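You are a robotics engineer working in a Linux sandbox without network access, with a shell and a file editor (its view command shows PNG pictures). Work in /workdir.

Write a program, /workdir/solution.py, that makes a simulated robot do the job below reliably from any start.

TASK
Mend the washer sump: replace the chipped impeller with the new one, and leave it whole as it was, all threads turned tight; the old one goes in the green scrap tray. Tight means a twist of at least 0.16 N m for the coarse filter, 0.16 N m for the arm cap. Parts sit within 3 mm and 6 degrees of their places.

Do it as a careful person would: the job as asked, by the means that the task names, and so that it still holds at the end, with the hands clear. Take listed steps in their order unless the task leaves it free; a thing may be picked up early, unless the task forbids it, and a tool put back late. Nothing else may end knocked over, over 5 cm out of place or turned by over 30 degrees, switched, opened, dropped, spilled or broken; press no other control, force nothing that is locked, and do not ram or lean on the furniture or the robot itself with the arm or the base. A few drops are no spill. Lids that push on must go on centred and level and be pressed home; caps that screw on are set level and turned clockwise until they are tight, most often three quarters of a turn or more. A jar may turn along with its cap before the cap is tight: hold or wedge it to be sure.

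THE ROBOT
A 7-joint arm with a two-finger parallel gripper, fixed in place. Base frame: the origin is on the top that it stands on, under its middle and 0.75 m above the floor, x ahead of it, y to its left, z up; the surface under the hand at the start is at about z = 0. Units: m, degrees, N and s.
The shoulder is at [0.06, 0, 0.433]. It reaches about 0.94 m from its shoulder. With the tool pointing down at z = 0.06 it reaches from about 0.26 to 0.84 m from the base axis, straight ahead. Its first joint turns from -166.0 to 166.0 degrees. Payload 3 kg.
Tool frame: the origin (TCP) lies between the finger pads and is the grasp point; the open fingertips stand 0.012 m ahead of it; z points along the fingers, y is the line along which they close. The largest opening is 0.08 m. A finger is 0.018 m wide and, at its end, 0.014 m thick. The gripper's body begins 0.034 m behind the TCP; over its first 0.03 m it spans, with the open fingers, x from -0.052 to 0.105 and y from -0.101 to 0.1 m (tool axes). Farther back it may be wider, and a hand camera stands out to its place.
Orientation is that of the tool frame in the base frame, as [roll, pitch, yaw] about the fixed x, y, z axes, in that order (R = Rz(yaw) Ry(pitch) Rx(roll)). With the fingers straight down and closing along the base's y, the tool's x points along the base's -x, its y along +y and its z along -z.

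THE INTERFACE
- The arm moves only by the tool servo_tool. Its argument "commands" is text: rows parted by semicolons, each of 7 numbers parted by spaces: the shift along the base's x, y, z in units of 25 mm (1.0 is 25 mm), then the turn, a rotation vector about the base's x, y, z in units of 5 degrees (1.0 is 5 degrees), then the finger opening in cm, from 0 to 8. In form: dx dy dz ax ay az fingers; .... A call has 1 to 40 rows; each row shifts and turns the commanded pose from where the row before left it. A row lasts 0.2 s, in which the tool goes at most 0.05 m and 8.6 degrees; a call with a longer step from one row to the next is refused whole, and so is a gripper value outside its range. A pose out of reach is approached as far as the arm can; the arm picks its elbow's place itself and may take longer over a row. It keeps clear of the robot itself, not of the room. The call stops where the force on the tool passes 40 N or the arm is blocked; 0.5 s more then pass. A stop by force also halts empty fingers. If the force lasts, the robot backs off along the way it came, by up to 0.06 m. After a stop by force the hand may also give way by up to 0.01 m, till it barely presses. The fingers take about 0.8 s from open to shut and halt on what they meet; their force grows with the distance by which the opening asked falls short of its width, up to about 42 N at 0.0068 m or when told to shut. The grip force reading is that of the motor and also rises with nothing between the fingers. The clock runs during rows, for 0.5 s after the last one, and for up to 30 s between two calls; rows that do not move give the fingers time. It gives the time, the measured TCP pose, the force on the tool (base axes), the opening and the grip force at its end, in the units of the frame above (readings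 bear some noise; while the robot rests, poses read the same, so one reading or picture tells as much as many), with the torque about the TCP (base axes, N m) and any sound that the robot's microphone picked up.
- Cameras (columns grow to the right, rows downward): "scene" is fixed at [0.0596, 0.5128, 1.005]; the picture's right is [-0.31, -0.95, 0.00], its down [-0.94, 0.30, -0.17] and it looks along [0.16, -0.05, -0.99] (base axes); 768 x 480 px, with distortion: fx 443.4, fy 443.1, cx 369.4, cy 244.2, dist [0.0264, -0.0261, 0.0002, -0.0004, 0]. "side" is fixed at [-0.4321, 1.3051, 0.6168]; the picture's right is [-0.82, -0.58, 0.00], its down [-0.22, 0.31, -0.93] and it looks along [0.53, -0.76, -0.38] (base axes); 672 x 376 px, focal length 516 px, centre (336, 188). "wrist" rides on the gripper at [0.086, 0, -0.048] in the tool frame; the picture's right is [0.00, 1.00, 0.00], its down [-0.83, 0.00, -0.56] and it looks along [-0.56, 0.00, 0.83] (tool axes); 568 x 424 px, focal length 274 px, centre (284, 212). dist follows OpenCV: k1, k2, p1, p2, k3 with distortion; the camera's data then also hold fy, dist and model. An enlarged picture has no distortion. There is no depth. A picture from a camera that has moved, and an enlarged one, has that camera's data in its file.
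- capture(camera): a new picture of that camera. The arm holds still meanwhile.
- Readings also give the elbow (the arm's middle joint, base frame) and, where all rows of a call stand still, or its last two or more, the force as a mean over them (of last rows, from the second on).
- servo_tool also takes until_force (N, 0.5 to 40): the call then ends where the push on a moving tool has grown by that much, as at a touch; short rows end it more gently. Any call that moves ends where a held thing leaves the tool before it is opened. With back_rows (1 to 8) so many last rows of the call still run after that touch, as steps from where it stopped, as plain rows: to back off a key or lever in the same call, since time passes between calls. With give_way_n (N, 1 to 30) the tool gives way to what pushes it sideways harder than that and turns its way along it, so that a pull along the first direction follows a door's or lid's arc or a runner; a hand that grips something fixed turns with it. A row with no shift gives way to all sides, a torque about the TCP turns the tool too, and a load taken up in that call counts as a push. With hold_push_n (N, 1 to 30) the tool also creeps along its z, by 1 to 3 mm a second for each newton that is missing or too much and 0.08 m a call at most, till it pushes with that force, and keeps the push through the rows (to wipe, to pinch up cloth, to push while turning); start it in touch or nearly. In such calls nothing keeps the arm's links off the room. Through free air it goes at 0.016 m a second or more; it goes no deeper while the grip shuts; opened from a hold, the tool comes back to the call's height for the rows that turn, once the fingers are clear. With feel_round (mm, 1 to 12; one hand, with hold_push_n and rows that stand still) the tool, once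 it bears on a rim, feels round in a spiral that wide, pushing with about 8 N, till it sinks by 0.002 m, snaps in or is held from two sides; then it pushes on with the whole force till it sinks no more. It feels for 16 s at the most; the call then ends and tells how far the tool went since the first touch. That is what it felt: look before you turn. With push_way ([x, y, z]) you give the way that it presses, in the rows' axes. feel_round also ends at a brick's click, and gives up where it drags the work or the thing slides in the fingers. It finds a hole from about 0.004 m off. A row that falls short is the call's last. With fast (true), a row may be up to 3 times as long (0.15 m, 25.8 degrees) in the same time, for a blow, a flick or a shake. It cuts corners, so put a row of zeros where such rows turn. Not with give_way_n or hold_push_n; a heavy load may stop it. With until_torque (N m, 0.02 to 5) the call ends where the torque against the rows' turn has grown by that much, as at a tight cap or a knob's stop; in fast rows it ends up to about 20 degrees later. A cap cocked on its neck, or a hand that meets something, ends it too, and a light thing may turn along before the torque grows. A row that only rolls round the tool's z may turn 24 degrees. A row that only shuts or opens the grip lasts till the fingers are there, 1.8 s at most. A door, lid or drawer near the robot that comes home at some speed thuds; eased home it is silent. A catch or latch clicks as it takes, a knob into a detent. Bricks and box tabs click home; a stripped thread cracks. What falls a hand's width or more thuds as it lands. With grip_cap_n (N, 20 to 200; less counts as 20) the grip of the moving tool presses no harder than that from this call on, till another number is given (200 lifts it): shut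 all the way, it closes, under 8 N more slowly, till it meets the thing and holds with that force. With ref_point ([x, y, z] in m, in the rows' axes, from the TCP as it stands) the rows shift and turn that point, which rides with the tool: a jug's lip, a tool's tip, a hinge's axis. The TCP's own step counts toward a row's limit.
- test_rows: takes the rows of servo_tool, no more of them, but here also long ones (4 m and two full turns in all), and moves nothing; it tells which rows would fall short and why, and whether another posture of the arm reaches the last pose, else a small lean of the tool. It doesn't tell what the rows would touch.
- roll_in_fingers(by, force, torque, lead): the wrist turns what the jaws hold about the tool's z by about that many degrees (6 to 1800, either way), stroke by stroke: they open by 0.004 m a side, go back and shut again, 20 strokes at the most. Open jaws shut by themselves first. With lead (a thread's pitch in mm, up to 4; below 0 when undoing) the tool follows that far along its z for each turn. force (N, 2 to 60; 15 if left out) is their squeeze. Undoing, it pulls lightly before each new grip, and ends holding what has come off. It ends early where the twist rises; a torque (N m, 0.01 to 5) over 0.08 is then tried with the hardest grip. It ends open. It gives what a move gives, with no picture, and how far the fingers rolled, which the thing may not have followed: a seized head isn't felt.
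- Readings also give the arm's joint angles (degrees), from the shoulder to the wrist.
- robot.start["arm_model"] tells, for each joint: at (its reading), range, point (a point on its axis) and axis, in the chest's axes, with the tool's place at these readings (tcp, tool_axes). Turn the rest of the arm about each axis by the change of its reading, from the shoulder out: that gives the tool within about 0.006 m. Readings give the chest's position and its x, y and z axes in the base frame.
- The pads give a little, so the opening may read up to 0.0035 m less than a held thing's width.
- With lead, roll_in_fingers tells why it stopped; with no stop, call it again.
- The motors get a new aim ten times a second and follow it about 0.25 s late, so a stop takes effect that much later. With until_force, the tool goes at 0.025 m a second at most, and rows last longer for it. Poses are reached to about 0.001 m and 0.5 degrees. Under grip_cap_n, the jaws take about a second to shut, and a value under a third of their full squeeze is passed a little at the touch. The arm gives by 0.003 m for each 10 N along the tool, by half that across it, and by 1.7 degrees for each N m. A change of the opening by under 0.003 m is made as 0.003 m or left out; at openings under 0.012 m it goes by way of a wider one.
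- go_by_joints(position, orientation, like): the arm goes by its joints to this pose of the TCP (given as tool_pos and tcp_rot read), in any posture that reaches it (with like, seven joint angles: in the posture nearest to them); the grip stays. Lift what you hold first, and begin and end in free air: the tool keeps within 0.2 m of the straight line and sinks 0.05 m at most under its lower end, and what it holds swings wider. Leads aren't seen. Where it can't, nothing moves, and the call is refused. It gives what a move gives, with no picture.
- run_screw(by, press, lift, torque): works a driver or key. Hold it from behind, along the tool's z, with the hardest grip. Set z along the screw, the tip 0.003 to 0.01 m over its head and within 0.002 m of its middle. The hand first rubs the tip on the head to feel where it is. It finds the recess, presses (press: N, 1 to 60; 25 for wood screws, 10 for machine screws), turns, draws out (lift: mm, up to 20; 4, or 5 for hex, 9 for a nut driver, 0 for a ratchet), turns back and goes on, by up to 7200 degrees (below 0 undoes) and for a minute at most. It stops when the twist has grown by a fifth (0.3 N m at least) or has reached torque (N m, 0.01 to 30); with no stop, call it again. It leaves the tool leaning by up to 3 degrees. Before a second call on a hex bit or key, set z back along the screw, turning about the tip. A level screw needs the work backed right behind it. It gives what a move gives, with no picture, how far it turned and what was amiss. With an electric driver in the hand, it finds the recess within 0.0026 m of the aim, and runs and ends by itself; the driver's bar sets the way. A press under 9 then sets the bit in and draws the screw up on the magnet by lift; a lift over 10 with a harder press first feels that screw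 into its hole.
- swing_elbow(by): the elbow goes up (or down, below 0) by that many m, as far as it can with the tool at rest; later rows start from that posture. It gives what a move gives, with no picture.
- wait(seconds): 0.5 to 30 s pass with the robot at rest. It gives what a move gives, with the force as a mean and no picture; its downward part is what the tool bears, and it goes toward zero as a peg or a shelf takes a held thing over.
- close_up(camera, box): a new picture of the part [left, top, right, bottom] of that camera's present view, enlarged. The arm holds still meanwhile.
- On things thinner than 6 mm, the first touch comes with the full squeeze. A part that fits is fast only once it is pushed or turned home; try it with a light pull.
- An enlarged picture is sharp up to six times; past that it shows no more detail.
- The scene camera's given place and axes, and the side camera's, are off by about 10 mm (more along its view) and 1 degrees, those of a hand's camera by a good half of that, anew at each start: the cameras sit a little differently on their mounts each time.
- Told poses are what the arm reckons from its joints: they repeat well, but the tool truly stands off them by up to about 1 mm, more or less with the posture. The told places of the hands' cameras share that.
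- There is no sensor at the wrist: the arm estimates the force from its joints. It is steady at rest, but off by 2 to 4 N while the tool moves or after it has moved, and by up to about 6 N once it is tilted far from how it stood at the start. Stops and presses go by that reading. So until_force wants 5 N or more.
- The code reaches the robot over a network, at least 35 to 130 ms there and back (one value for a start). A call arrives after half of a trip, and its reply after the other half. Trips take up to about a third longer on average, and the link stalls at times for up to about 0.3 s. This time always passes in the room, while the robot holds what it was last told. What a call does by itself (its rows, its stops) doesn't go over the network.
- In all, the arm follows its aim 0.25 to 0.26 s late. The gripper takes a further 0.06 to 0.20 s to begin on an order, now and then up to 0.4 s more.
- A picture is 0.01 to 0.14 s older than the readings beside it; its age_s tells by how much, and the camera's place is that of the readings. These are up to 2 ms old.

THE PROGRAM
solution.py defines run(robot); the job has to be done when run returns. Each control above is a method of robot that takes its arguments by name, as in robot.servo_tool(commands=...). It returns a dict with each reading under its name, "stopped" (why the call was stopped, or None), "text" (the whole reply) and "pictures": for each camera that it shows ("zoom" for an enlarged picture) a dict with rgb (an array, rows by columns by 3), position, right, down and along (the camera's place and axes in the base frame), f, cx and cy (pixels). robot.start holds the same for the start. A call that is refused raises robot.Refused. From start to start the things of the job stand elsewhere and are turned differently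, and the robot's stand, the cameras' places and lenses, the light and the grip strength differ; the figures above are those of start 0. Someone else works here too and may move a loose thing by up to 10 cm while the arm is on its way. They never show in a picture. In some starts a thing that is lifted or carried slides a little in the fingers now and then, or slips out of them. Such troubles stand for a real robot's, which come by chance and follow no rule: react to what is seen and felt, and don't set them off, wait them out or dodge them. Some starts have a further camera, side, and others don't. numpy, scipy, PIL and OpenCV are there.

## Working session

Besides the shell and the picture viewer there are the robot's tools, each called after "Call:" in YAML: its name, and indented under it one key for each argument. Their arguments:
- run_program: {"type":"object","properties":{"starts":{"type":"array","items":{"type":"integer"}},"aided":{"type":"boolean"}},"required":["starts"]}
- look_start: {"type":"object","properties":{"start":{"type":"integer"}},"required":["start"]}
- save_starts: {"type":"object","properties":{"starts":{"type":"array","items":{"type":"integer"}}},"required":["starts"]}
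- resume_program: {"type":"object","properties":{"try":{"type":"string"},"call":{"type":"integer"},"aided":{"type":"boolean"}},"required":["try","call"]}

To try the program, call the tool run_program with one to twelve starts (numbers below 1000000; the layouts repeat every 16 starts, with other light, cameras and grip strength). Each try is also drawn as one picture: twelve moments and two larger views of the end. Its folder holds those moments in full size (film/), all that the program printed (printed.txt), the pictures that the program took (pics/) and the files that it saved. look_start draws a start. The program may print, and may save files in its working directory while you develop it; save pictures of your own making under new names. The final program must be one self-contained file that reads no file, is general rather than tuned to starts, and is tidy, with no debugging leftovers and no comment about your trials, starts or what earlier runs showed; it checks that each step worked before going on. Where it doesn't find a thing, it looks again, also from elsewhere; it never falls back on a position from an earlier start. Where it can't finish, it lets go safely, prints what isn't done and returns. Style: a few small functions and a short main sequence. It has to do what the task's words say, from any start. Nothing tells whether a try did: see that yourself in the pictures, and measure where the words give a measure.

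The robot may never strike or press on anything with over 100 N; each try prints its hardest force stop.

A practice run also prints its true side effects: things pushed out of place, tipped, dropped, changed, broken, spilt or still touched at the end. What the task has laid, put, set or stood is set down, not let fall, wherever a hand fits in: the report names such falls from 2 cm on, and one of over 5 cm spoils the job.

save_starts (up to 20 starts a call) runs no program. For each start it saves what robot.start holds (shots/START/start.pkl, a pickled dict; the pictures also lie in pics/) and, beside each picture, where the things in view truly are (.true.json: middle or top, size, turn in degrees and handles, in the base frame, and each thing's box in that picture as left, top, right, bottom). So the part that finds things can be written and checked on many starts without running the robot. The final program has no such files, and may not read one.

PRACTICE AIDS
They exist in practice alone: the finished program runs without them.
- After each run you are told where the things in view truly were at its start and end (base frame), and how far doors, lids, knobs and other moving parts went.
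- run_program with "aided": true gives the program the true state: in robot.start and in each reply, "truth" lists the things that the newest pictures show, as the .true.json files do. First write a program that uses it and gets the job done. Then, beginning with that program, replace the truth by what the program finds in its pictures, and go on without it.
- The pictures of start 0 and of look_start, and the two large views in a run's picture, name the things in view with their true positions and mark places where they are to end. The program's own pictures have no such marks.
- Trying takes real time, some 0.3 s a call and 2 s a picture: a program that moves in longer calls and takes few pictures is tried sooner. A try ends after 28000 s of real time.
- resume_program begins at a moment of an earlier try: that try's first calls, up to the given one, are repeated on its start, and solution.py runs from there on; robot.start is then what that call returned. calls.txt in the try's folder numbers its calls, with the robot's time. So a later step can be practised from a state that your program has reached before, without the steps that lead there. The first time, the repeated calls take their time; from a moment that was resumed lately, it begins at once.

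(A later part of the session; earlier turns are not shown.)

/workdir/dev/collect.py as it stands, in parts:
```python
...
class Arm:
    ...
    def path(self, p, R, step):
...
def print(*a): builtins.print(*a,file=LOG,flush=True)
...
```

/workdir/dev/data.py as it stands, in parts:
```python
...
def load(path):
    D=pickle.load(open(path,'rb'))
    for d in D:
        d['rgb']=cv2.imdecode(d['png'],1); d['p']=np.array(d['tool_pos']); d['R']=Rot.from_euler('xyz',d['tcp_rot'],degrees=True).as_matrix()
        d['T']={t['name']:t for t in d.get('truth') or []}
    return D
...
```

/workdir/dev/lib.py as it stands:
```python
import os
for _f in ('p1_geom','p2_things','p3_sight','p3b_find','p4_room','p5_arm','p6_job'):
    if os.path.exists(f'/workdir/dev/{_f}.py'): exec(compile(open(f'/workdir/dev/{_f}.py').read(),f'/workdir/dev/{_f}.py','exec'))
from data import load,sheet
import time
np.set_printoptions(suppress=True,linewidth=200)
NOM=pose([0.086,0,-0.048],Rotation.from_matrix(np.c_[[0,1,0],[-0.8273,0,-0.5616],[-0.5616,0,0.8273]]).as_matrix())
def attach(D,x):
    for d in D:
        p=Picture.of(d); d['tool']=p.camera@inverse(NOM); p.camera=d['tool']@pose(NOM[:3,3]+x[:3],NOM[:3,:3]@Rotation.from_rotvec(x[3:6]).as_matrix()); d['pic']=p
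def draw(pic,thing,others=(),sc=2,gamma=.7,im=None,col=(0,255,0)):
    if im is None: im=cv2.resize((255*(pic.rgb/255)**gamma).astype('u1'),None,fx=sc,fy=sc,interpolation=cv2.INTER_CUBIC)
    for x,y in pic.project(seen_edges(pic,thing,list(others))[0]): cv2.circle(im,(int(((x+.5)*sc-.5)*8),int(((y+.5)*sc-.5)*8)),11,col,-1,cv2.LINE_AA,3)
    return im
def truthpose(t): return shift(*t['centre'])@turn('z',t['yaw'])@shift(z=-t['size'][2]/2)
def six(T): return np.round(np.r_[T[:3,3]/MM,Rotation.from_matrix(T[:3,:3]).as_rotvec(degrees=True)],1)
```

```bash
cd /workdir && cat dev/aided.py && cat dev/t1.py dev/t3.py dev/data.py
```

```text
import numpy as np
import cv2
from scipy.spatial.transform import Rotation as Rot

UP = np.array([0.0, 0.0, 1.0])
def turn(axis, deg):
    return Rot.from_rotvec(np.asarray(axis, float) * np.radians(deg)).as_matrix()
def wrap(deg, low=-180.0):
    return (deg - low) % 360.0 + low
def heading(v):
    return np.degrees(np.arctan2(v[1], v[0]))
def downward(yaw, lean=0.0):
    return turn(UP, yaw) @ np.diag([1.0, -1.0, -1.0]) @ turn([0, 1, 0], lean)

class Arm:
    def __init__(self, robot):
        self.robot = robot
        self.shoulder = np.array(robot.start["arm_model"]["point"][0]) * [1, 1, 0] if 'arm_model' in robot.start else np.array([0.06,0,0])
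        self.opening = 0.08
        self.note(robot.start, True)
    def note(self, reply, new_aim=False):
        self.now = reply
        self.p = np.array(reply["tool_pos"], float)
        self.R = Rot.from_euler("xyz", reply["tcp_rot"], degrees=True).as_matrix()
        if new_aim or reply["stopped"]:
            self.aim = self.p, self.R
        return reply
    def path(self, p, R, step):
        p0, R0 = self.aim
        h0, h1 = heading(p0 - self.shoulder), heading(p - self.shoulder)
        r0, r1 = np.hypot(*(p0 - self.shoulder)[:2]), np.hypot(*(p - self.shoulder)[:2])
        y0, y1 = heading(R0[:, 1]) + 90, heading(R[:, 1]) + 90
        swing = wrap(h1 - h0)
        spin = wrap(y1 - h1, 45) - wrap(y0 - h0, -self.now["joint angles"][6]) + swing
        rest = Rot.from_matrix(R0.T @ turn(UP, -spin) @ R).as_rotvec()
        length = np.linalg.norm([r1 - r0, np.radians(swing) * max(r0, r1), p[2] - p0[2]])
        n = int(np.ceil(max(length / step, (abs(spin) + np.degrees(np.linalg.norm(rest))) / 8, 1)))
        for s in np.arange(1, n + 1) / n:
            spot = self.shoulder + turn(UP, h0 + s * swing) @ [r0 + s * (r1 - r0), 0, p0[2] + s * (p[2] - p0[2])]
            yield spot, turn(UP, s * spin) @ R0 @ Rot.from_rotvec(s * rest).as_matrix()
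    def go(self, p=None, R=None, opening=None, step=0.03, rest=0, **options):
        p = self.aim[0] if p is None else np.asarray(p, float)
        R = self.aim[1] if R is None else R
        self.opening = self.opening if opening is None else opening
        poses = list(self.path(p, R, step)) + [(p, R)] * rest
        for first in range(0, len(poses), 40):
            rows = []
            for spot, frame in poses[first:first + 40]:
                shift = (spot - self.aim[0]) / 0.025
                twist = Rot.from_matrix(frame @ self.aim[1].T).as_rotvec(degrees=True) / 5
                rows.append(" ".join(f"{x:.4f}" for x in (*shift, *twist, self.opening * 100)))
                self.aim = spot, frame
            if self.note(self.robot.servo_tool(commands=";".join(rows), **options))["stopped"]:
                return False
        if np.linalg.norm(self.p-p)>0.006 and not options:
            self.now['stopped']='SHORT %s %s'%(self.p-p,self.now['joint angles']); self.aim=self.p,self.R; return False
        return True
    def straighten(self):
        j=self.now['joint angles']
        if abs(j[2])>35:
            p,R=self.aim
            h=heading(p-self.shoulder); e=Rot.from_matrix(R).as_euler('xyz',degrees=True)
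            self.note(self.robot.go_by_joints(position=p.tolist(),orientation=e.tolist(),like=[h,10,0,150,0,20,wrap(h+180-e[2],-225)]))
            self.aim=p,R
            print('   straightened',j,self.now['joint angles'])

PARTS={ # seat u,v,foot, height, tcp above foot, open, turn, lean, lift
'arm cap':(.076,0,.116,.018,.014,.05,0,0,.135),
'spray arm':(.076,0,.098,.017,.015,.07,90,0,.135),
'bearing ring':(.076,0,.072,.026,.024,.06,0,0,.135),
'coarse filter':(.004,-.036,.024,.071,.072,.075,0,0,.10),
'fine filter':(.004,-.036,.024,.058,.0605,.08,0,0,.10),
'flat sieve':(0,0,.068,.024,.021,.04,90,8,.135),
'pump cover':(-.072,0,.026,.039,.038,.04,0,0,.085),
'chipped impeller':(-.072,0,.020,.025,.0275,.03,0,0,.085),
'new impeller':(-.072,0,.020,.025,.0275,.03,0,0,.085)}
LOG=open('log.txt','w')
import builtins
def print(*a): builtins.print(*a,file=LOG,flush=True)
def run(robot):
    A=Arm(robot)
    T={t['name']:t for t in robot.start['truth']}
    s=T['flat sieve']; yaw=s['yaw']; c=np.array(s['centre'])*[1,1,0]
    if yaw==-135: c=np.array([0.4716,0.0191,0])
    M=turn(UP,yaw); P=lambda u,v,z: c+M@[u,v,z]; L=lambda p: np.round(M.T@(np.array(p)-c),4)
    us=L(A.shoulder)[0]
    slots={'arm cap':(us-.67,-.27,0),'spray arm':(us-.55,-.38,0),'bearing ring':(us-.59,-.27,0),'coarse filter':(us-.51,-.27,0),'fine filter':(us-.43,-.27,0),'flat sieve':(.262,.02,.012),'pump cover':(us-.35,-.27,0)}
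    def see(name,cam='wrist'):
        last=[robot.capture(camera=cam)['truth']]
        for t in last[0]:
            if t['name']=='washer sump' and np.hypot(*L(t['centre'])[:2])>0.003: print('   SUMP MOVED',L(t['centre']),t['yaw']-yaw,A.now['t']); raise SystemExit
        for t in last[0]:
            if t['name']==name: return t
    def state(name,tag):
        t=see(name) or see(name,'scene')
        if t is None: print('   ',tag,name,'unseen'); return None
        print('   ',tag,name,L(t['centre']),'rel',np.round(A.R.T@(t['centre']-A.p)*1000,1),'yaw',t['yaw']-yaw,'tilt',t['tilt'],'w',A.now['gripper_width'],'t',A.now['t']); return t
    class Lost(Exception): pass
    def go(*a,**k):
        if not A.go(*a,**k):
            if 'until_force' not in k or 'changed by as much' not in A.now['stopped']:
                print('   STOP',L(A.p),A.now['stopped'],A.now['gripper_width'],[l for l in A.now['text'].splitlines() if 'sound' in l]); raise Lost
    def over(p,R,z,opening=None):
        go(np.r_[A.aim[0][:2],max(z,A.aim[0][2])],step=0.02); go(np.r_[p[:2],z],R,opening)
    def offs(name): return M@[0,.025,0] if name=='flat sieve' else np.zeros(3)
    def grab(name,foot,R):
        u,v,z,h,g,op,tr,ln,lift=PARTS[name]
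        p=foot+offs(name)+g*UP
        go(p+.02*UP,R); go(p,R,step=0.006,rest=1,until_force=12); go(opening=0,rest=2)
    def pick(name,guess,R):
        u,v,z,h,g,op,tr,ln,lift=PARTS[name]
        over(guess+offs(name),R,0.22,op); A.straighten()
        for i in range(3):
            t=see(name) or see(name,'scene')
            foot=np.array(t['centre'])-h/2*UP
            if name=='flat sieve' or name=='spray arm': R=downward(t['yaw']-90+tr,ln)
            d=np.hypot(*(foot-guess)[:2])
            if d>0.004 or t['tilt']>2: print('   MOVED',name,L(guess),'->',L(foot),t['yaw']-yaw,t['tilt'],'look',i)
            guess=foot
            if i and d<0.004: break
            go(foot+offs(name)+(g+0.07)*UP,R)
        grab(name,foot,R); return R
    def carry(name,foot,R,clear):
        u,v,z,h,g,op,tr,ln,lift=PARTS[name]
        print('  lift',name,'from',L(A.p),'t',A.now['t'])
        over(foot+offs(name),R,clear+g); t=state(name,'carried')
        rel=(t['centre']-h/2*UP-A.p)+offs(name)+g*UP
        if np.abs(rel).max()>0.0018 or t['tilt']>1: print('   SLID',name,np.round(rel*1000,1),t['tilt'])
        rel[np.abs(rel)<0.0018]=0
        return foot+offs(name)+g*UP-rel
    def setdown(name,p,R,op):
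        go(p+0.012*UP,R); go(p-0.008*UP,R,step=0.002,until_force=7); go(opening=op,rest=1)
    def tighten(lead):
        for i in range(3):
            r=A.note(robot.roll_in_fingers(by=1300,lead=lead,force=25,torque=0.25),True); print('   roll',r['fingers rolled'],r['stopped'])
            if r['stopped']: break
        go(opening=0,rest=2); A.go(R=turn(UP,-30)@A.aim[1],until_torque=0.6); print('   twist',A.now['ft_torque'],A.now['stopped'])
    def place(name,guess,fit):
      for attempt in range(3):
        u,v,z,h,g,op,tr,ln,lift=PARTS[name]; R0=downward(yaw-90+tr,ln); seat=P(u,v,z)
        try:
            if attempt or fit: pick(name,guess,R0)
            else:
                over(seat+offs(name),R0,0.2,op); A.straighten(); grab(name,seat,R0)
                if name in ('arm cap','coarse filter'):
                    for i in range(3):
                        r=A.note(robot.roll_in_fingers(by=-1300,lead=-3,force=25),True); print('   unroll',r['fingers rolled'],r['stopped'])
                        if r['stopped']: break
                    go(A.p+0.004*UP); go(R=R0)
            if fit:
                p=carry(name,seat,R0,lift); go(p+(lift-z-0.002)*UP,R0,rest=1); go(p-0.005*UP,step=0.004,until_force=12)
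                print('   seat error',np.round((A.p-p)*1000,1))
                if A.p[2]-p[2]>0.0025 and name not in ('arm cap','coarse filter'):
                    A.go(step=1,rest=10,hold_push_n=10,feel_round=4); A.aim=A.p,A.R; print('   felt',np.round((A.p-p)*1000,1),A.now['stopped'])
                if name in ('arm cap','coarse filter'): tighten(3 if name=='arm cap' else 4)
                go(opening=op,rest=1); go(A.p+0.05*UP); state(name,'fitted')
            else:
                if name=='chipped impeller':
                    t=see('scrap tray','scene') or T['scrap tray']; slots[name]=tuple(L(t['top']))
                setdown(name,carry(name,P(*slots[name]),R0,lift),R0,op)
            return
        except Lost:
            A.go(opening=op,rest=3); A.go(np.r_[A.p[:2],0.25]); t=state(name,'LOST')
            if t is None or t['tilt']>20: raise
            guess=np.array(t['centre'])-h/2*UP
    names=list(PARTS)
    try:
        for n in names[:8]: place(n,None,False)
        place('new impeller',np.array(T['new impeller']['centre'])-.0125*UP,True)
        for n in names[6::-1]: place(n,P(*slots[n]),True)
    except (Lost,SystemExit): print('GAVE UP')
    A.go(np.r_[A.p[:2],0.25])
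from lib import *
D=load('../runs/018_start3/data.pkl'); attach(D,np.load('cal3.npy')); K={p.name:p for p in kit()}
rng=np.random.default_rng(1); ims=[]
for i,d in enumerate(D):
    kind,_,name=d['tag'].partition(' ')
    if d['zoom'] or kind not in('parked','held') or name=='flat sieve' or name not in d['T']: continue
    T=truthpose(d['T'][name]); H=hand(d['tool'],d['width']); out=[]; t=time.time(); p=K[name]
    for k in range(3):
        if kind=='parked':
            g=shift(*rng.uniform(-1,1,3)*[.008,.008,.002])@T; q,f=fit(d['pic'],p.at(g),[H],(10,10,2,0,0,4 if p.symmetry else 0))
            e=six(shift(*-T[:3,3])@f.frame@pose(axes=T[:3,:3].T))
        else:
            g=shift(*d['tool'][:3,:3]@(rng.uniform(-1,1,3)*[.005,.0005,.005]))@T; q,f=fit(d['pic'],p.at(g),[H],(7,1.5,7,.5,3,2 if p.symmetry else 0),d['tool'])
            e=six(inverse(d['tool'])@shift(*d['tool'][:3,3]-T[:3,3])@f.frame@pose(axes=T[:3,:3].T@d['tool'][:3,:3]))
        out.append(f'{q:.2f} {e}')
    print(i,d['tag'],*out,f'{(time.time()-t)/3:.2f}s')
    if kind=='held': ims.append(draw(d['pic'],f,[H]))
sheet(ims,4,sc=.8)
from lib import *
D=load('../runs/018_start3/data.pkl'); attach(D,np.load('cal3.npy')); K={p.name:p for p in kit()}
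F0=shift(.4716,.0191,0.001)@turn('z',-135)
t=time.time(); V=[(Picture.of(d),sieve_dots(Picture.of(d))) for d in D[:10]]; print(time.time()-t,[len(v[1][0]) for v in V])
for ids in (range(10),[0,3,4,8],[0,3,5,8],[0,2,5,8]):
    c,s,w=calibrate([V[i] for i in ids]); print(six(NOM@c@inverse(NOM)@shift(*NOM[:3,3]))-six(shift(*NOM[:3,3])),six(inverse(F0)@s),round(w,2))
c,s,w=calibrate(V)
for d in D: p=Picture.of(d); p.camera=p.camera@c; d['pic']=p
np.save('corr3.npy',c)
order=list(K); rng=np.random.default_rng(0); ims=[]
for i,d in enumerate(D):
    kind,_,name=d['tag'].partition(' ')
    if d['zoom'] or kind=='parked' or (kind=='held' and i<111): continue
    k=0 if kind=='whole' else min(order.index(name),7)+(kind!='fitted')
    on=[K[n].at(F0@shift(*np.array(K[n].seat)*MM)) for n in order[k:8] if not (i>85 and i<112 and n=='chipped impeller' and kind!='without')]
    if kind=='held' and name in d['T']: on.append(K[name].at(truthpose(d['T'][name])))
    on.append(hand(d['tool'],d['width']))
    out=[]; t=time.time()
    for j in range(2):
        q,f=fit(d['pic'],SUMP.at(F0@nudge(rng.uniform(-1,1,6)*[.004,.004,0,0,0,1.5])),on,(6,6,0,0,0,2)); T=inverse(F0)@f.frame
        out.append(f'{q:.2f} well {np.round(carried(T,np.array([[-.072,0,0]]))[0,:2]/MM-WELL,1)} post {np.round(carried(T,np.array([[.076,0,0]]))[0,:2]/MM-POST,1)}')
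    dots=sieve_dots(d['pic']) if k<=5 or name=='flat sieve' and kind=='held' else None
    print(i,d['tag'],*out,six(inverse(F0)@sieve_pose(d['pic'],dots)) if dots else '',f'{time.time()-t:.1f}s')
    if kind=='held': ims.append(draw(d['pic'],f,on))
sheet(ims,4,sc=.8)
import pickle,cv2,numpy as np
from scipy.spatial.transform import Rotation as Rot
def load(path):
    D=pickle.load(open(path,'rb'))
    for d in D:
        d['rgb']=cv2.imdecode(d['png'],1); d['p']=np.array(d['tool_pos']); d['R']=Rot.from_euler('xyz',d['tcp_rot'],degrees=True).as_matrix()
        d['T']={t['name']:t for t in d.get('truth') or []}
    return D
def sheet(ims,cols,name='v',sc=1.0,gamma=1.0,flip=True):
    out=[]
    for im in ims:
        if flip: im=im[::-1,::-1]
        im=cv2.resize(np.ascontiguousarray(im),(int(568*sc),int(424*sc)),interpolation=cv2.INTER_AREA if im.shape[1]>568*sc else cv2.INTER_CUBIC)
        out.append((255*(im/255)**gamma).astype('u1'))
    while len(out)%cols: out.append(out[0]*0)
    cv2.imwrite(f'/workdir/pics/{name}.png',np.vstack([np.hstack(out[i:i+cols]) for i in range(0,len(out),cols)])[...,::-1])
```

View /workdir/start0/pics/000_scene.png

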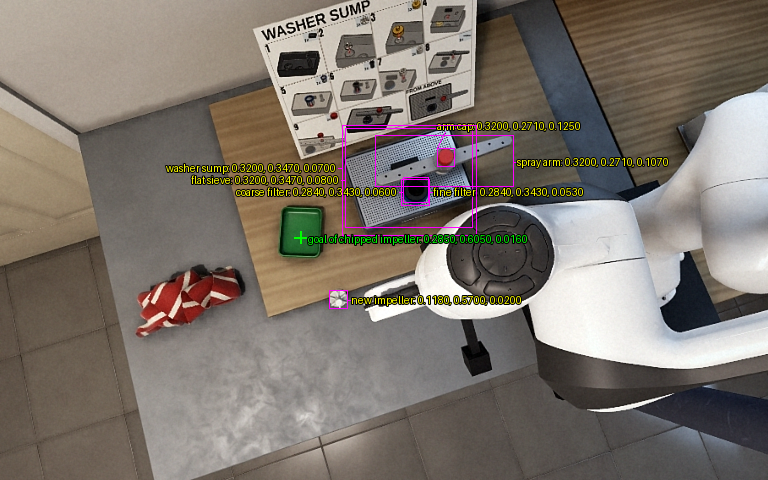

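```bash
cd /workdir && cat dev/collect.py | sed -n 100,196p; python3 -c "
import json
for s in range(16):
    t=json.load(open(f'shots/{s}/pics/000_scene.true.json')) if __import__('os').path.exists(f'shots/{s}/pics/000_scene.true.json') else None
    if s==0: print(json.dumps(t)[:3000])
"; ls shots/0 shots/0/pics
```

```text
    DATA=[]
    def snap(tag,at=None,half=0.04):
        if at is None: r=robot.capture(camera='wrist'); pic=r['pictures']['wrist']
        else:
            R=A.R; cc=A.p+R@[0.086,0,-0.048]; d=np.array(at)-cc; z=d@(R@[-0.5616,0,0.8273]); x=284+274*(d@R[:,1])/z; y=212+274*(d@(R@[-0.8273,0,-0.5616]))/z
            h=min(211,max(36,274*half/z)); w=h*568/424; x=np.clip(x,w,568-w); y=np.clip(y,h,424-h)
            r=robot.close_up(camera='wrist',box=[int(x-w),int(y-h),int(x+w),int(y+h)]); pic=r['pictures']['zoom']
        e={k:v for k,v in pic.items() if k!='rgb'}; e['png']=cv2.imencode('.png',pic['rgb'])[1]
        e.update(tag=tag,zoom=at is not None,tool_pos=r.get('tool_pos',A.now['tool_pos']),tcp_rot=r.get('tcp_rot',A.now['tcp_rot']),width=A.now['gripper_width'],truth=r.get('truth'),joints=A.now['joint angles'])
        DATA.append(e); pickle.dump(DATA,open('data.pkl','wb'))
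    def survey(tag,views,zooms=()):
        go(np.r_[A.aim[0][:2],max(.22,A.aim[0][2])],step=0.02)
        for u,v,z,tr,ln in views:
            go(P(u,v,z),downward(yaw-90+tr,ln),0.08,rest=2); snap(tag)
            for zp in zooms: snap(tag,P(*zp[:3]),zp[3])
    def round_part(name,foot,h):
        for tr in (-50,0,50):
            go(foot+(h+0.06)*UP,downward(yaw-90+tr+(90 if name in('flat sieve','spray arm') else 0)),0.08,rest=2); snap('parked '+name); snap('parked '+name,foot+h/2*UP,0.04)
    def go(*a,**k):
        if not A.go(*a,**k):
            if 'until_force' not in k or 'changed by as much' not in A.now['stopped']:
                print('   STOP',L(A.p),A.now['stopped'],A.now['gripper_width'],[l for l in A.now['text'].splitlines() if 'sound' in l]); raise Lost
    def over(p,R,z,opening=None):
        go(np.r_[A.aim[0][:2],max(z,A.aim[0][2])],step=0.02); go(np.r_[p[:2],z],R,opening)
    def offs(name): return M@[0,.025,0] if name=='flat sieve' else np.zeros(3)
    def grab(name,foot,R):
        u,v,z,h,g,op,tr,ln,lift=PARTS[name]
        p=foot+offs(name)+g*UP
        go(p+.02*UP,R); go(p,R,step=0.006,rest=1,until_force=12); go(opening=0,rest=2)
    def pick(name,guess,R):
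        u,v,z,h,g,op,tr,ln,lift=PARTS[name]
        over(guess+offs(name),R,0.22,op); A.straighten()
        for i in range(3):
            t=see(name) or see(name,'scene')
            foot=np.array(t['centre'])-h/2*UP
            if name=='flat sieve' or name=='spray arm': R=downward(t['yaw']-90+tr,ln)
            d=np.hypot(*(foot-guess)[:2])
            if d>0.004 or t['tilt']>2: print('   MOVED',name,L(guess),'->',L(foot),t['yaw']-yaw,t['tilt'],'look',i)
            guess=foot
            if i and d<0.004: break
            go(foot+offs(name)+(g+0.07)*UP,R)
        grab(name,foot,R); return R
    def carry(name,foot,R,clear):
        u,v,z,h,g,op,tr,ln,lift=PARTS[name]
        print('  lift',name,'from',L(A.p),'t',A.now['t'])
        over(foot+offs(name),R,clear+g); t=state(name,'carried'); snap('held '+name)
        rel=(t['centre']-h/2*UP-A.p)+offs(name)+g*UP
        if np.abs(rel).max()>0.0018 or t['tilt']>1: print('   SLID',name,np.round(rel*1000,1),t['tilt'])
        rel[np.abs(rel)<0.0018]=0
        return foot+offs(name)+g*UP-rel
    def setdown(name,p,R,op):
        go(p+0.012*UP,R); go(p-0.008*UP,R,step=0.002,until_force=7); go(opening=op,rest=1)
    def tighten(lead):
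        for i in range(3):
            r=A.note(robot.roll_in_fingers(by=1300,lead=lead,force=25,torque=0.25),True); print('   roll',r['fingers rolled'],r['stopped'])
            if r['stopped']: break
        go(opening=0,rest=2); A.go(R=turn(UP,-30)@A.aim[1],until_torque=0.6); print('   twist',A.now['ft_torque'],A.now['stopped'])
    def place(name,guess,fit):
      for attempt in range(3):
        u,v,z,h,g,op,tr,ln,lift=PARTS[name]; R0=downward(yaw-90+tr,ln); seat=P(u,v,z)
        try:
            if attempt or fit: pick(name,guess,R0)
            else:
                over(seat+offs(name),R0,0.2,op); A.straighten(); grab(name,seat,R0)
                if name in ('arm cap','coarse filter'):
                    for i in range(3):
                        r=A.note(robot.roll_in_fingers(by=-1300,lead=-3,force=25),True); print('   unroll',r['fingers rolled'],r['stopped'])
                        if r['stopped']: break
                    go(A.p+0.004*UP); go(R=R0)
            if fit:
                p=carry(name,seat,R0,lift); go(p+(lift-z-0.002)*UP,R0,rest=1); go(p-0.005*UP,step=0.004,until_force=12)
                print('   seat error',np.round((A.p-p)*1000,1))
                if A.p[2]-p[2]>0.0025 and name not in ('arm cap','coarse filter'):
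                    A.go(step=1,rest=10,hold_push_n=10,feel_round=4); A.aim=A.p,A.R; print('   felt',np.round((A.p-p)*1000,1),A.now['stopped'])
                if name in ('arm cap','coarse filter'): tighten(3 if name=='arm cap' else 4)
                go(opening=op,rest=1); go(A.p+0.05*UP); state(name,'fitted'); snap('fitted '+name)
            else:
                if name=='chipped impeller':
                    t=see('scrap tray','scene') or T['scrap tray']; slots[name]=tuple(L(t['top']))
                setdown(name,carry(name,P(*slots[name]),R0,lift),R0,op)
                go(A.p+0.06*UP); round_part(name,P(*slots[name]),h)
                survey('without '+name,[(0,-.03,.2,-70,0),(0,-.03,.2,0,0),(0,-.03,.2,70,0)],[(-.072,0,.03,.04),(.004,-.036,.03,.04),(.076,0,.09,.055)] if name=='chipped impeller' else [(.076,0,.09,.055)] if name in ('arm cap','bearing ring') else [])
            return
        except Lost:
            A.go(opening=op,rest=3); A.go(np.r_[A.p[:2],0.25]); t=state(name,'LOST')
            if t is None or t['tilt']>20: raise
            guess=np.array(t['centre'])-h/2*UP
    names=list(PARTS)
    try:
        over(P(0,-.02,0),downward(yaw-90),.3); A.straighten()
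        survey('whole',[(0,-.02,.3,0,0),(0,-.02,.2,0,0),(0,-.02,.2,-90,0),(0,-.02,.2,-45,0),(0,-.02,.2,45,0),(0,-.02,.2,90,0),(0,-.02,.2,0,0),(0,.04,.2,0,-20),(0,-.08,.2,0,20),(0,-.02,.2,0,0)])
        for n in names[:8]: place(n,None,False)
        ni=np.array(T['new impeller']['centre'])-.0125*UP; over(ni,downward(yaw-90),.22); round_part('new impeller',ni,.05)
        place('new impeller',np.array(T['new impeller']['centre'])-.0125*UP,True)
        for n in names[6::-1]: place(n,P(*slots[n]),True)
    except (Lost,SystemExit): print('GAVE UP')
    A.go(np.r_[A.p[:2],0.25])
{"time_s": 0.0, "things": [{"name": "new impeller", "centre": [0.118, 0.57, 0.02], "size": [0.04, 0.04, 0.025], "yaw": -70.0, "tilt": 28, "foot_top_z": [-0.004, 0.043], "box": [329, 290, 347, 308]}, {"name": "flat sieve", "centre": [0.32, 0.347, 0.08], "size": [0.237, 0.158, 0.024], "yaw": -90.0, "tilt": 0, "foot_top_z": [0.068, 0.092], "box": [345, 128, 472, 227]}, {"name": "fine filter", "centre": [0.284, 0.343, 0.053], "size": [0.058, 0.058, 0.058], "yaw": -90.0, "tilt": 0, "foot_top_z": [0.024, 0.082], "box": [401, 179, 429, 205]}, {"name": "bearing ring", "centre": [0.32, 0.271, 0.085], "size": [0.038, 0.038, 0.026], "yaw": -90.0, "tilt": 0, "foot_top_z": [0.072, 0.098]}, {"name": "spray arm", "centre": [0.32, 0.271, 0.107], "size": [0.296, 0.048, 0.017], "yaw": -90.0, "tilt": 0, "foot_top_z": [0.098, 0.115], "box": [375, 135, 513, 186]}, {"name": "coarse filter", "centre": [0.284, 0.343, 0.06], "size": [0.052, 0.052, 0.071], "yaw": -90.0, "tilt": 0, "foot_top_z": [0.024, 0.095], "box": [403, 177, 428, 202]}, {"name": "arm cap", "centre": [0.32, 0.271, 0.125], "size": [0.032, 0.032, 0.018], "yaw": -90.0, "tilt": 0, "foot_top_z": [0.116, 0.134], "box": [437, 148, 454, 166]}, {"name": "scrap tray",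 "top": [0.285, 0.605, 0.016], "size": [0.104, 0.084], "yaw": 160.0}, {"name": "washer sump", "centre": [0.32, 0.347, 0.07], "size": [0.25, 0.17, 0.116], "yaw": -90.0, "tilt": 0, "foot_top_z": [0.012, 0.128], "box": [342, 125, 476, 235]}]}
shots/0:
pics
start.pkl

shots/0/pics:
000_scene.json
000_scene.png
000_scene.true.json
000_side.json
000_side.png
000_side.true.json
000_wrist.json
000_wrist.png
000_wrist.true.json
```

```bash
cd /workdir && cat > dev/m16.py <<'E'
from lib import *
import pickle
S=[pickle.load(open(f'/workdir/shots/{s}/start.pkl','rb')) for s in range(16)]
print(S[0].keys()); print({k:(v.shape if hasattr(v,'shape') else v) for k,v in S[0]['pictures']['scene'].items()})
for s in S: print(s['tool_pos'],s['tcp_rot'],s['joint angles'],list(s['pictures']),np.round(s['pictures']['scene']['position'],2), s['pictures']['wrist']['f'],s['pictures']['wrist']['rgb'].shape,s['pictures']['scene']['rgb'].shape, round(s['pictures']['scene']['f']))
print(S[0]['arm_model'])
ims=[cv2.resize(s['pictures']['scene']['rgb'],(480,300),interpolation=cv2.INTER_AREA) for s in S]
cv2.imwrite('/workdir/pics/v.png',np.vstack([np.hstack(ims[i:i+4]) for i in range(0,16,4)])[...,::-1])
E
cd dev && python3 m16.py
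```

```text
dict_keys(['stopped', 'text', 't', 'tool_pos', 'tcp_rot', 'ft_force', 'ft_torque', 'gripper_width', 'gripper_force', 'joint angles', 'elbow', 'chest position', 'chest axes', 'pictures', 'arm_model'])
{'position': (3,), 'right': (3,), 'down': (3,), 'along': (3,), 'f': 443.4, 'cx': 369.4, 'cy': 244.2, 'fy': 443.1, 'dist': (5,), 'model': 'radial', 'age_s': 0.047, 'rgb': (480, 768, 3)}
[0.07, 0.4122, 0.3991] [179.9, 0.0, 180.0] [66.7, -22.9, 21.1, 146.0, 9.8, 55.8, 80.8] ['scene', 'wrist', 'side'] [0.06 0.51 1.  ] 273.9 (424, 568, 3) (480, 768, 3) 443
[0.4764, 0.0912, 0.3621] [180.0, 0.0, -179.9] [10.9, -15.6, 1.5, 146.6, 0.5, 48.9, 11.9] ['scene', 'wrist', 'side'] [0.04 0.09 0.95] 273.9 (424, 568, 3) (480, 768, 3) 661
[0.4207, 0.2481, 0.3876] [-180.0, 0.0, 179.8] [33.0, -15.9, 1.5, 142.9, 0.5, 53.0, 34.3] ['scene', 'wrist', 'side'] [0.51 0.12 0.99] 273.9 (424, 568, 3) (480, 768, 3) 624
[0.4634, 0.0127, 0.3423] [180.0, 0.0, -180.0] [0.5, -17.5, 1.3, 152.0, 0.5, 45.5, 1.4] ['scene', 'wrist', 'side'] [0.36 0.43 0.92] 273.9 (424, 568, 3) (480, 768, 3) 629
[0.4841, 0.0316, 0.4101] [-180.0, -0.1, 179.9] [2.2, -19.8, 2.0, 142.9, 0.8, 56.9, 3.7] ['scene', 'wrist', 'side'] [0.18 0.33 0.94] 273.9 (424, 568, 3) (480, 768, 3) 642
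[-0.0572, 0.3915, 0.4051] [-179.9, 0.0, 180.0] [78.0, -25.2, 27.5, 145.8, 13.4, 57.7, 95.9] ['scene', 'wrist', 'side'] [-0.1   0.37  0.95] 273.9 (424, 568, 3) (480, 768, 3) 661
[0.1772, 0.5097, 0.3679] [180.0, 0.0, 180.0] [76.5, 0.1, 0.5, 128.4, 0.0, 51.6, 77.0] ['scene', 'wrist', 'side'] [0.44 0.44 0.95] 273.9 (424, 568, 3) (480, 768, 3) 635
[0.4292, -0.0379, 0.3433] [-180.0, 0.1, 180.0] [-5.8, -23.8, 0.0, 157.4, 0.0, 46.3, -5.8] ['scene', 'wrist', 'side'] [0.48 0.44 0.92] 273.9 (424, 568, 3) (480, 768, 3) 596
[0.4896, 0.0184, 0.4123] [-180.0, 0.0, -180.0] [0.6, -19.1, 1.7, 142.0, 0.7, 57.1, 1.9] ['scene', 'wrist', 'side'] [0.45 0.27 1.  ] 273.9 (424, 568, 3) (480, 768, 3) 640
[0.4889, -0.0718, 0.318] [-180.0, 0.0, 179.9] [23.6, -11.0, -33.6, 147.6, -9.2, 42.0, -2.6] ['scene', 'wrist', 'side'] [0.24 0.3  0.95] 273.9 (424, 568, 3) (480, 768, 3) 598
[0.5003, 0.1762, 0.3457] [-179.9, -0.1, -179.9] [18.4, -5.8, 3.4, 139.0, 0.4, 46.8, 21.4] ['scene', 'wrist', 'side'] [0.63 0.05 0.96] 273.9 (424, 568, 3) (480, 768, 3) 602
[0.4575, -0.0283, 0.3877] [180.0, 0.0, 180.0] [-4.2, -23.0, 0.2, 149.4, 0.1, 53.6, -4.1] ['scene', 'wrist', 'side'] [0.14 0.31 0.93] 273.9 (424, 568, 3) (480, 768, 3) 661
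[0.4638, -0.1423, 0.3429] [-180.0, 0.0, -180.0] [9.8, -15.1, -29.5, 147.4, -10.2, 46.3, -11.7] ['scene', 'wrist', 'side'] [0.13 0.16 0.9 ] 273.9 (424, 568, 3) (480, 768, 3) 661
[0.3773, 0.2741, 0.3796] [180.0, 0.0, 180.0] [39.3, -18.4, 1.5, 146.6, 0.6, 51.8, 40.4] ['scene', 'wrist', 'side'] [0.48 0.44 0.93] 273.9 (424, 568, 3) (480, 768, 3) 583
[0.4944, 0.2625, 0.3231] [-180.0, 0.0, -180.0] [30.8, 1.7, 0.4, 133.9, 0.0, 44.4, 31.2] ['scene', 'wrist', 'side'] [0.02 0.3  0.96] 273.9 (424, 568, 3) (480, 768, 3) 661
[0.4327, 0.2721, 0.3927] [-180.0, -0.1, 179.9] [33.9, -12.1, 2.1, 138.2, 0.6, 54.0, 35.7] ['scene', 'wrist', 'side'] [-0.03  0.38  0.99] 273.9 (424, 568, 3) (480, 768, 3) 570
{'at': [66.73, -22.87, 21.13, 145.97, 9.79, 55.81, 80.79], 'range': [[-164.0, 164.0], [-99.0, 99.0], [-164.0, 164.0], [6.0, 174.0], [-164.0, 164.0], [-33.0, 179.0], [-209.0, 119.0]], 'point': [[0.06, 0.0, 0.0], [0.06, 0.0, 0.0], [0.0115, -0.1128, 0.2912], [0.0122, -0.0359, 0.3211], [0.0563, 0.3252, 0.1731], [0.0563, 0.3252, 0.1731], [0.0703, 0.4122, 0.0663]], 'axis': [[0.0, 0.0, 1.0], [-0.9187, 0.3951, 0.0], [-0.1535, -0.357, 0.9214], [-0.9881, 0.0634, -0.1401], [0.1319, 0.8175, -0.5607], [-0.9872, 0.1598, 0.0007], [-0.0004, 0.0017, -1.0]], 'slides': [False, False, False, False, False, False, False], 'tcp': [0.0703, 0.4124, -0.0337], 'tool_axes': [[-1.0, -0.0003, 0.0004], [-0.0003, 1.0, 0.0017], [-0.0004, 0.0017, -1.0]]}
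```

View /workdir/pics/v.png

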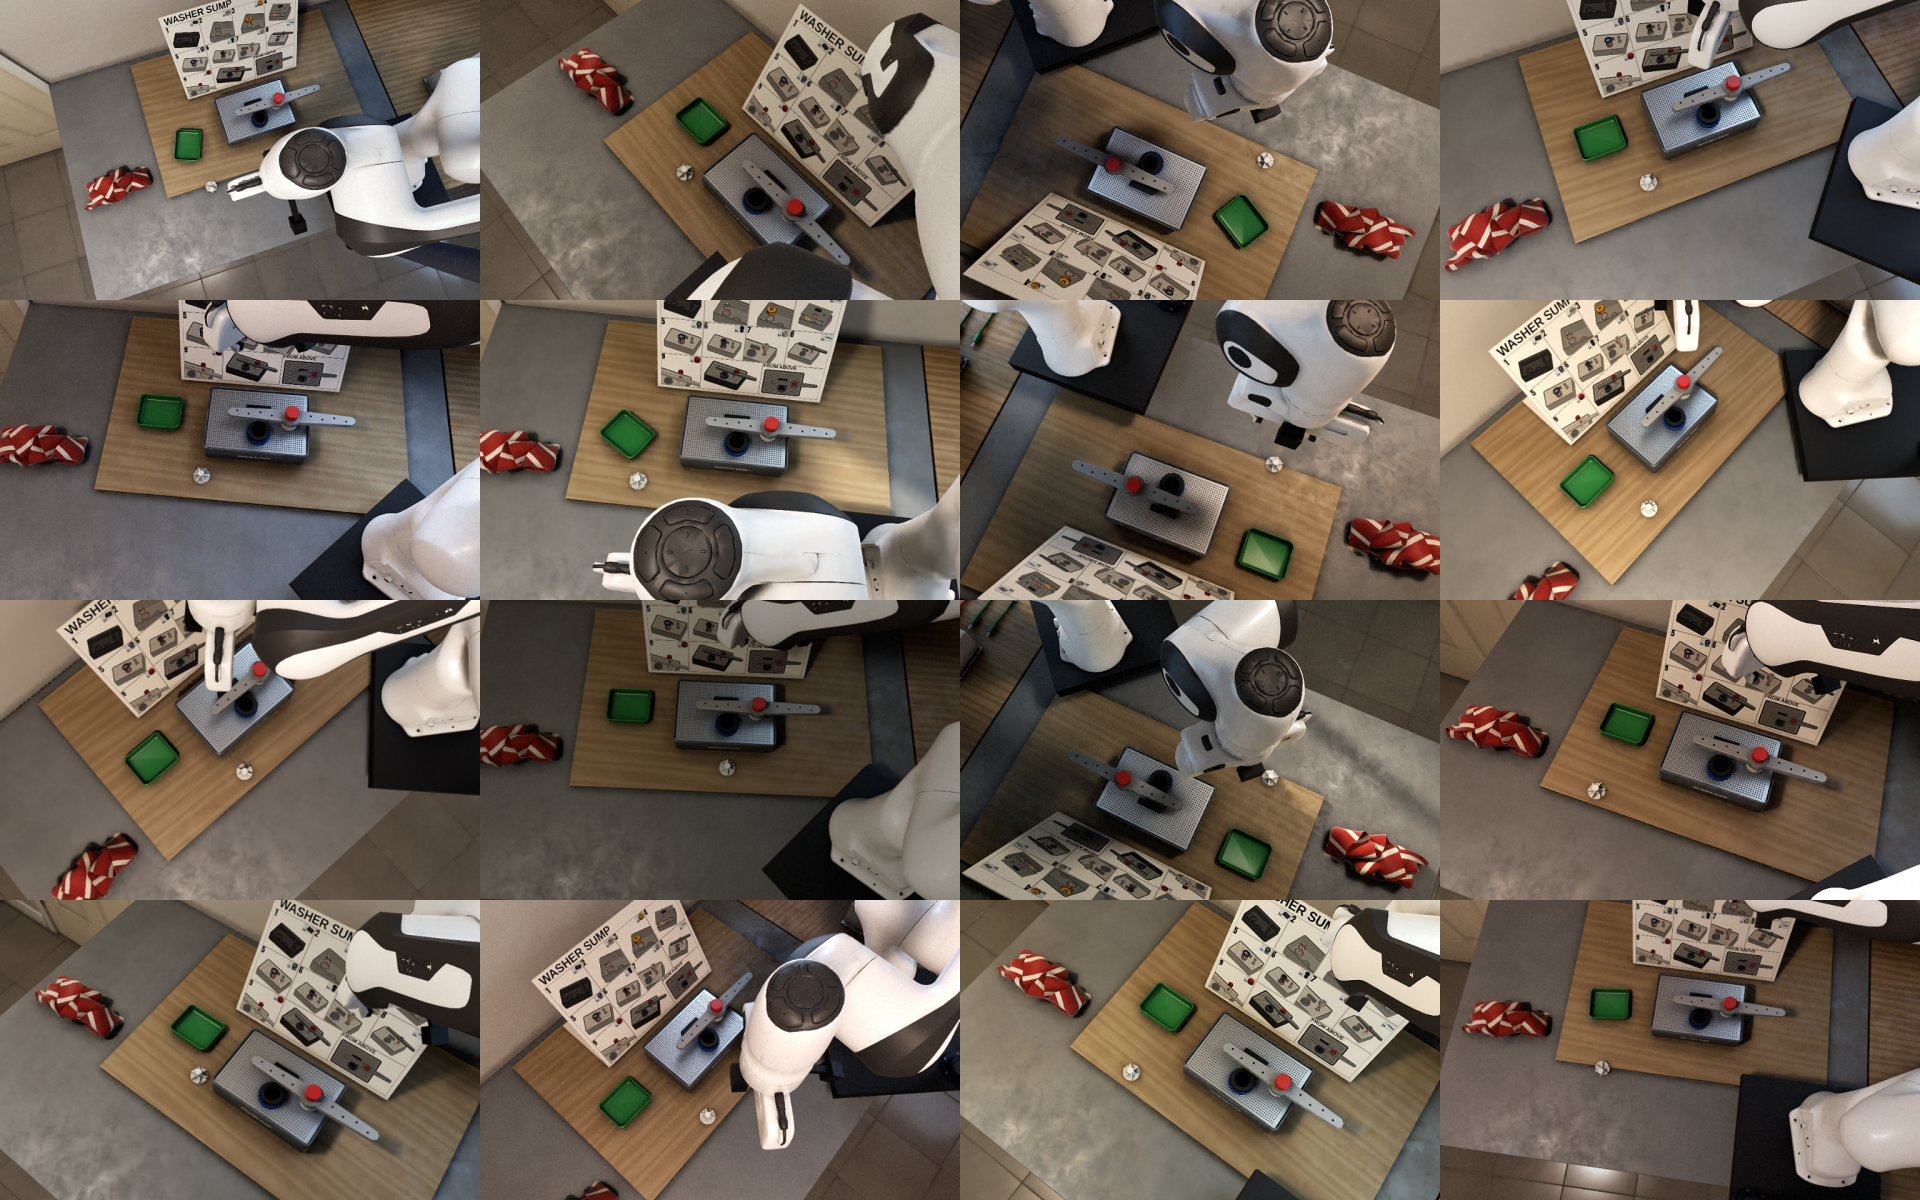

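```bash
cd /workdir && ls runs/017_start1 && grep -h -E "MOVED|SLID|STOP|LOST|twist|roll|felt|straightened" runs/01[678]*/log.txt | cut -c1-210 | head -110
```

```text
calls.txt
film
film.png
log.txt
pics
printed.txt
solution.py
   unroll -821.0 None
   unroll -350.0 it has come off its thread and is still held
   SLID arm cap [-1.  -0.4 -4.6] 0
   SLID spray arm [ 0.2 -2.7  0.7] 0
   unroll -480.0 it has come off its thread and is still held
   SLID fine filter [-2.3 -0.7  0.8] 1
   straightened [125.8, 19.2, -67.1, 151.5, 42.3, 26.9, 20.9] [55.0, 5.8, -3.9, 154.1, 1.8, 20.1, 49.6]
   STOP [-0.1725 -0.094   0.0418] stopped in row 5: the force on the tool passed its limit at 40 N (the readings are from after the stop); the commanded pose is now the measured one 0.0296 []
    LOST new impeller [-0.172 -0.094  0.025] rel [  0.    0.3 225.1] yaw 150.0 tilt 0 w 0.0296 t 321.3
   felt [-2.  -2.6  1.7] stopped in row 11: it sank and bears again, or is held from two sides; the commanded pose is now the measured one
   felt [ 0.3 -4.7  0.8] None
   SUMP MOVED [ 0.004 -0.001  0.07 ] -1.0 385.2
   unroll -821.0 None
   unroll -360.0 it has come off its thread and is still held
   STOP [-0.224  -0.17    0.1586] stopped in row 15: the held thing left the tool; the commanded pose is now the measured one 0.0 []
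    LOST bearing ring [-0.1954 -0.1354  0.025 ] rel [-33.4 -27.1 225.4] yaw 4.0 tilt 0 w 0.0602 t 170.6
   SLID bearing ring [ 0.   0.2 -2.8] 0
   unroll -471.0 it has come off its thread and is still held
   STOP [1.000e-04 2.430e-02 1.461e-01] stopped in row 4: the held thing left the tool; the commanded pose is now the measured one 0.0 []
    LOST flat sieve [ 0.0005 -0.0004  0.08  ] rel [-23.   25.5 168.6] yaw 0.0 tilt 0 w 0.04 t 282.0
   straightened [37.9, 7.1, -35.8, 147.3, -2.2, 32.7, -40.9] [12.7, 5.9, -11.2, 147.1, -8.0, 33.1, -36.6]
   straightened [-3.6, -11.2, -37.6, 167.2, -34.8, 26.3, -53.9] [-39.4, -9.5, 2.2, 168.3, -19.3, 23.3, -64.3]
   straightened [7.3, 5.2, 35.4, 151.1, -6.8, 24.6, 93.9] [41.6, 4.4, 2.4, 150.8, 0.0, 25.0, 88.9]
   STOP [-0.2082 -0.2714  0.1721] stopped in row 5: the held thing left the tool; the commanded pose is now the measured one 0.039 []
    LOST coarse filter [-0.1409 -0.2705  0.024 ] rel [ -0.6 -65.8 226.2] yaw 209.0 tilt 84 w 0.0749 t 444.5
   unroll -821.0 None
   unroll -360.0 it has come off its thread and is still held
   unroll -471.0 it has come off its thread and is still held
   straightened [62.6, 20.2, -49.3, 142.1, 33.5, 28.2, 30.0] [14.7, 12.4, -5.7, 143.7, 2.6, 24.1, 51.6]
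   MOVED coarse filter [-0.2054 -0.27    0.    ] -> [-0.2095 -0.2698  0.0005] 181.0 0 look 0
   roll 335.0 the twist at the wrist rose to the torque asked for
   twist [-0.12, 0.31, -0.06] stopped in row 3: the torque grew by the amount asked; the commanded pose is now the measured one
   roll 1010.0 None
   roll 87.0 the twist at the wrist rose to the torque asked for
   twist [-0.07, 0.15, -0.16] stopped in row 4: the torque grew by the amount asked; the commanded pose is now the measured one
   unroll -831.0 None
   unroll -350.0 it has come off its thread and is still held
   unroll -481.0 it has come off its thread and is still held
   straightened [48.7, -12.2, -36.9, 168.0, -33.7, 27.6, -46.9] [16.0, -10.6, 0.0, 169.1, -18.0, 24.9, -57.5]
   felt [-1.1 -1.  -0.1] stopped in row 11: it sank and bears again, or is held from two sides; the commanded pose is now the measured one
   MOVED coarse filter [-0.163 -0.27   0.   ] -> [-0.167  -0.27    0.0005] 188.0 0 look 0
   roll 351.0 the twist at the wrist rose to the torque asked for
   twist [0.02, -0.25, -0.08] stopped in row 3: the torque grew by the amount asked; the commanded pose is now the measured one
   felt [-3.7 -2.5 -0.2] stopped in row 11: it sank and bears again, or is held from two sides; the commanded pose is now the measured one
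   SUMP MOVED [ 0.003 -0.002  0.07 ] -1.0 513.2
   unroll -831.0 None
   unroll -350.0 it has come off its thread and is still held
   unroll -481.0 it has come off its thread and is still held
   STOP [0.0003 0.0253 0.1541] stopped in row 4: the held thing left the tool; the commanded pose is now the measured one 0.0 []
    LOST flat sieve [0.001 0.001 0.084] rel [-22.6  23.8 165.1] yaw 0.0 tilt 3 w 0.0399 t 264.1
   MOVED flat sieve [0.001 0.001 0.072] -> [0.001 0.001 0.072] 0.0 3 look 0
   MOVED flat sieve [0.001 0.001 0.072] -> [0.001 0.001 0.072] 0.0 3 look 1
   SLID new impeller [-0.3  0.5 -4.2] 0
   straightened [47.6, -12.5, -35.8, 168.1, -34.0, 27.8, -46.8] [16.3, -10.6, -0.4, 169.1, -19.0, 24.7, -56.7]
   STOP [ 0.004 -0.036  0.084] stopped in row 20: the force on the tool passed its limit at 40 N (the readings are from after the stop); the commanded pose is now the measured one 0.057 []
    LOST fine filter [ 0.003 -0.036  0.053] rel [ -0.7   0.8 197.5] yaw 0.0 tilt 0 w 0.0801 t 407.5
   roll 350.0 the twist at the wrist rose to the torque asked for
   twist [-0.17, -0.17, -0.18] stopped in row 3: the torque grew by the amount asked; the commanded pose is now the measured one
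   straightened [66.7, 26.1, 35.4, 123.7, -25.2, 37.3, 29.4] [101.9, 21.1, 0.4, 124.7, -0.4, 34.3, 12.4]
   roll 1000.0 None
   roll 64.0 the twist at the wrist rose to the torque asked for
   twist [-0.13, 0.1, 0.15] None
   unroll -821.0 None
   unroll -360.0 it has come off its thread and is still held
   unroll -471.0 it has come off its thread and is still held
   straightened [60.0, 19.3, -47.1, 142.4, 31.2, 27.6, 31.5] [14.7, 12.5, -5.6, 143.4, 2.6, 24.6, 51.7]
   MOVED coarse filter [-0.2054 -0.27    0.    ] -> [-0.2095 -0.2698  0.0005] 181.0 0 look 0
   roll 335.0 the twist at the wrist rose to the torque asked for
   twist [0.12, -0.12, -0.01] stopped in row 3: the torque grew by the amount asked; the commanded pose is now the measured one
   straightened [18.8, 25.9, 36.1, 124.3, -25.2, 37.1, 27.8] [54.1, 20.6, 1.5, 125.5, -1.2, 33.8, 11.3]
   roll 1010.0 None
   roll 135.0 the twist at the wrist rose to the torque asked for
   twist [0.14, 0.07, -0.07] stopped in row 3: the torque grew by the amount asked; the commanded pose is now the measured one
   unroll -821.0 None
   unroll -360.0 it has come off its thread and is still held
   unroll -471.0 it has come off its thread and is still held
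   straightened [-99.8, -33.7, 114.1, 139.5, 53.8, 38.9, 16.5] [14.9, 12.5, -5.8, 143.6, 2.9, 24.0, 51.8]
   roll 335.0 the twist at the wrist rose to the torque asked for
   twist [-0.13, -0.02, -0.11] stopped in row 3: the torque grew by the amount asked; the commanded pose is now the measured one
   straightened [18.7, 25.9, 36.2, 124.2, -25.0, 37.3, 27.6] [54.4, 20.6, 1.1, 125.5, -0.4, 34.0, 10.8]
   felt [-1.8  0.4  0.2] stopped in row 11: it sank and bears again, or is held from two sides; the commanded pose is now the measured one
   roll 1010.0 None
   roll 184.0 the twist at the wrist rose to the torque asked for
   twist [-0.15, 0.11, -0.33] stopped in row 3: the torque grew by the amount asked; the commanded pose is now the measured one
```

```bash
cd /workdir && grep -l test_rows runs/*/calls.txt | head; grep -h -i -A3 "test_rows" runs/*/calls.txt | cut -c1-400 | head -20; sed -n 1,12p runs/018_start3/calls.txt | cut -c1-300; python3 - <<'E'
import pickle
for s in range(16):
    d=pickle.load(open(f'/workdir/shots/{s}/start.pkl','rb'))['pictures']
    print(s,d['scene'].get('model'),d['scene'].get('dist'),d['scene'].get('fy',0)-d['scene']['f'],d['wrist'].get('model'))
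E
```

```text
1 1.3 s servo_tool
2 3.1 s servo_tool
3 3.9 s servo_tool
4 5.0 s servo_tool
5 5.2 s capture
6 7.0 s servo_tool
7 7.0 s capture
8 15.2 s servo_tool
9 15.3 s capture
10 23.9 s servo_tool
11 24.9 s servo_tool
12 25.0 s capture
0 radial [ 0.0264 -0.0261  0.0002 -0.0004  0.    ] -0.2999999999999545 None
1 radial [ 0.0264 -0.0261  0.0002 -0.0004  0.    ] -0.39999999999997726 None
2 radial [ 0.0264 -0.0261  0.0002 -0.0004  0.    ] -0.2999999999999545 None
3 radial [ 0.0264 -0.0261  0.0002 -0.0004  0.    ] -0.40000000000009095 None
4 radial [ 0.0264 -0.0261  0.0002 -0.0004  0.    ] -0.2999999999999545 None
5 radial [ 0.0264 -0.0261  0.0002 -0.0004  0.    ] -0.39999999999997726 None
6 radial [ 0.0264 -0.0261  0.0002 -0.0004  0.    ] -0.40000000000009095 None
7 radial [ 0.0264 -0.0261  0.0002 -0.0004  0.    ] -0.39999999999997726 None
8 radial [ 0.0264 -0.0261  0.0002 -0.0004  0.    ] -0.2999999999999545 None
9 radial [ 0.0264 -0.0261  0.0002 -0.0004  0.    ] -0.2999999999999545 None
10 radial [ 0.0264 -0.0261  0.0002 -0.0004  0.    ] -0.39999999999997726 None
11 radial [ 0.0264 -0.0261  0.0002 -0.0004  0.    ] -0.39999999999997726 None
12 radial [ 0.0264 -0.0261  0.0002 -0.0004  0.    ] -0.39999999999997726 None
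13 radial [ 0.0264 -0.0261  0.0002 -0.0004  0.    ] -0.39999999999997726 None
14 radial [ 0.0264 -0.0261  0.0002 -0.0004  0.    ] -0.39999999999997726 None
15 radial [ 0.0264 -0.0261  0.0002 -0.0004  0.    ] -0.3000000000000682 None
```

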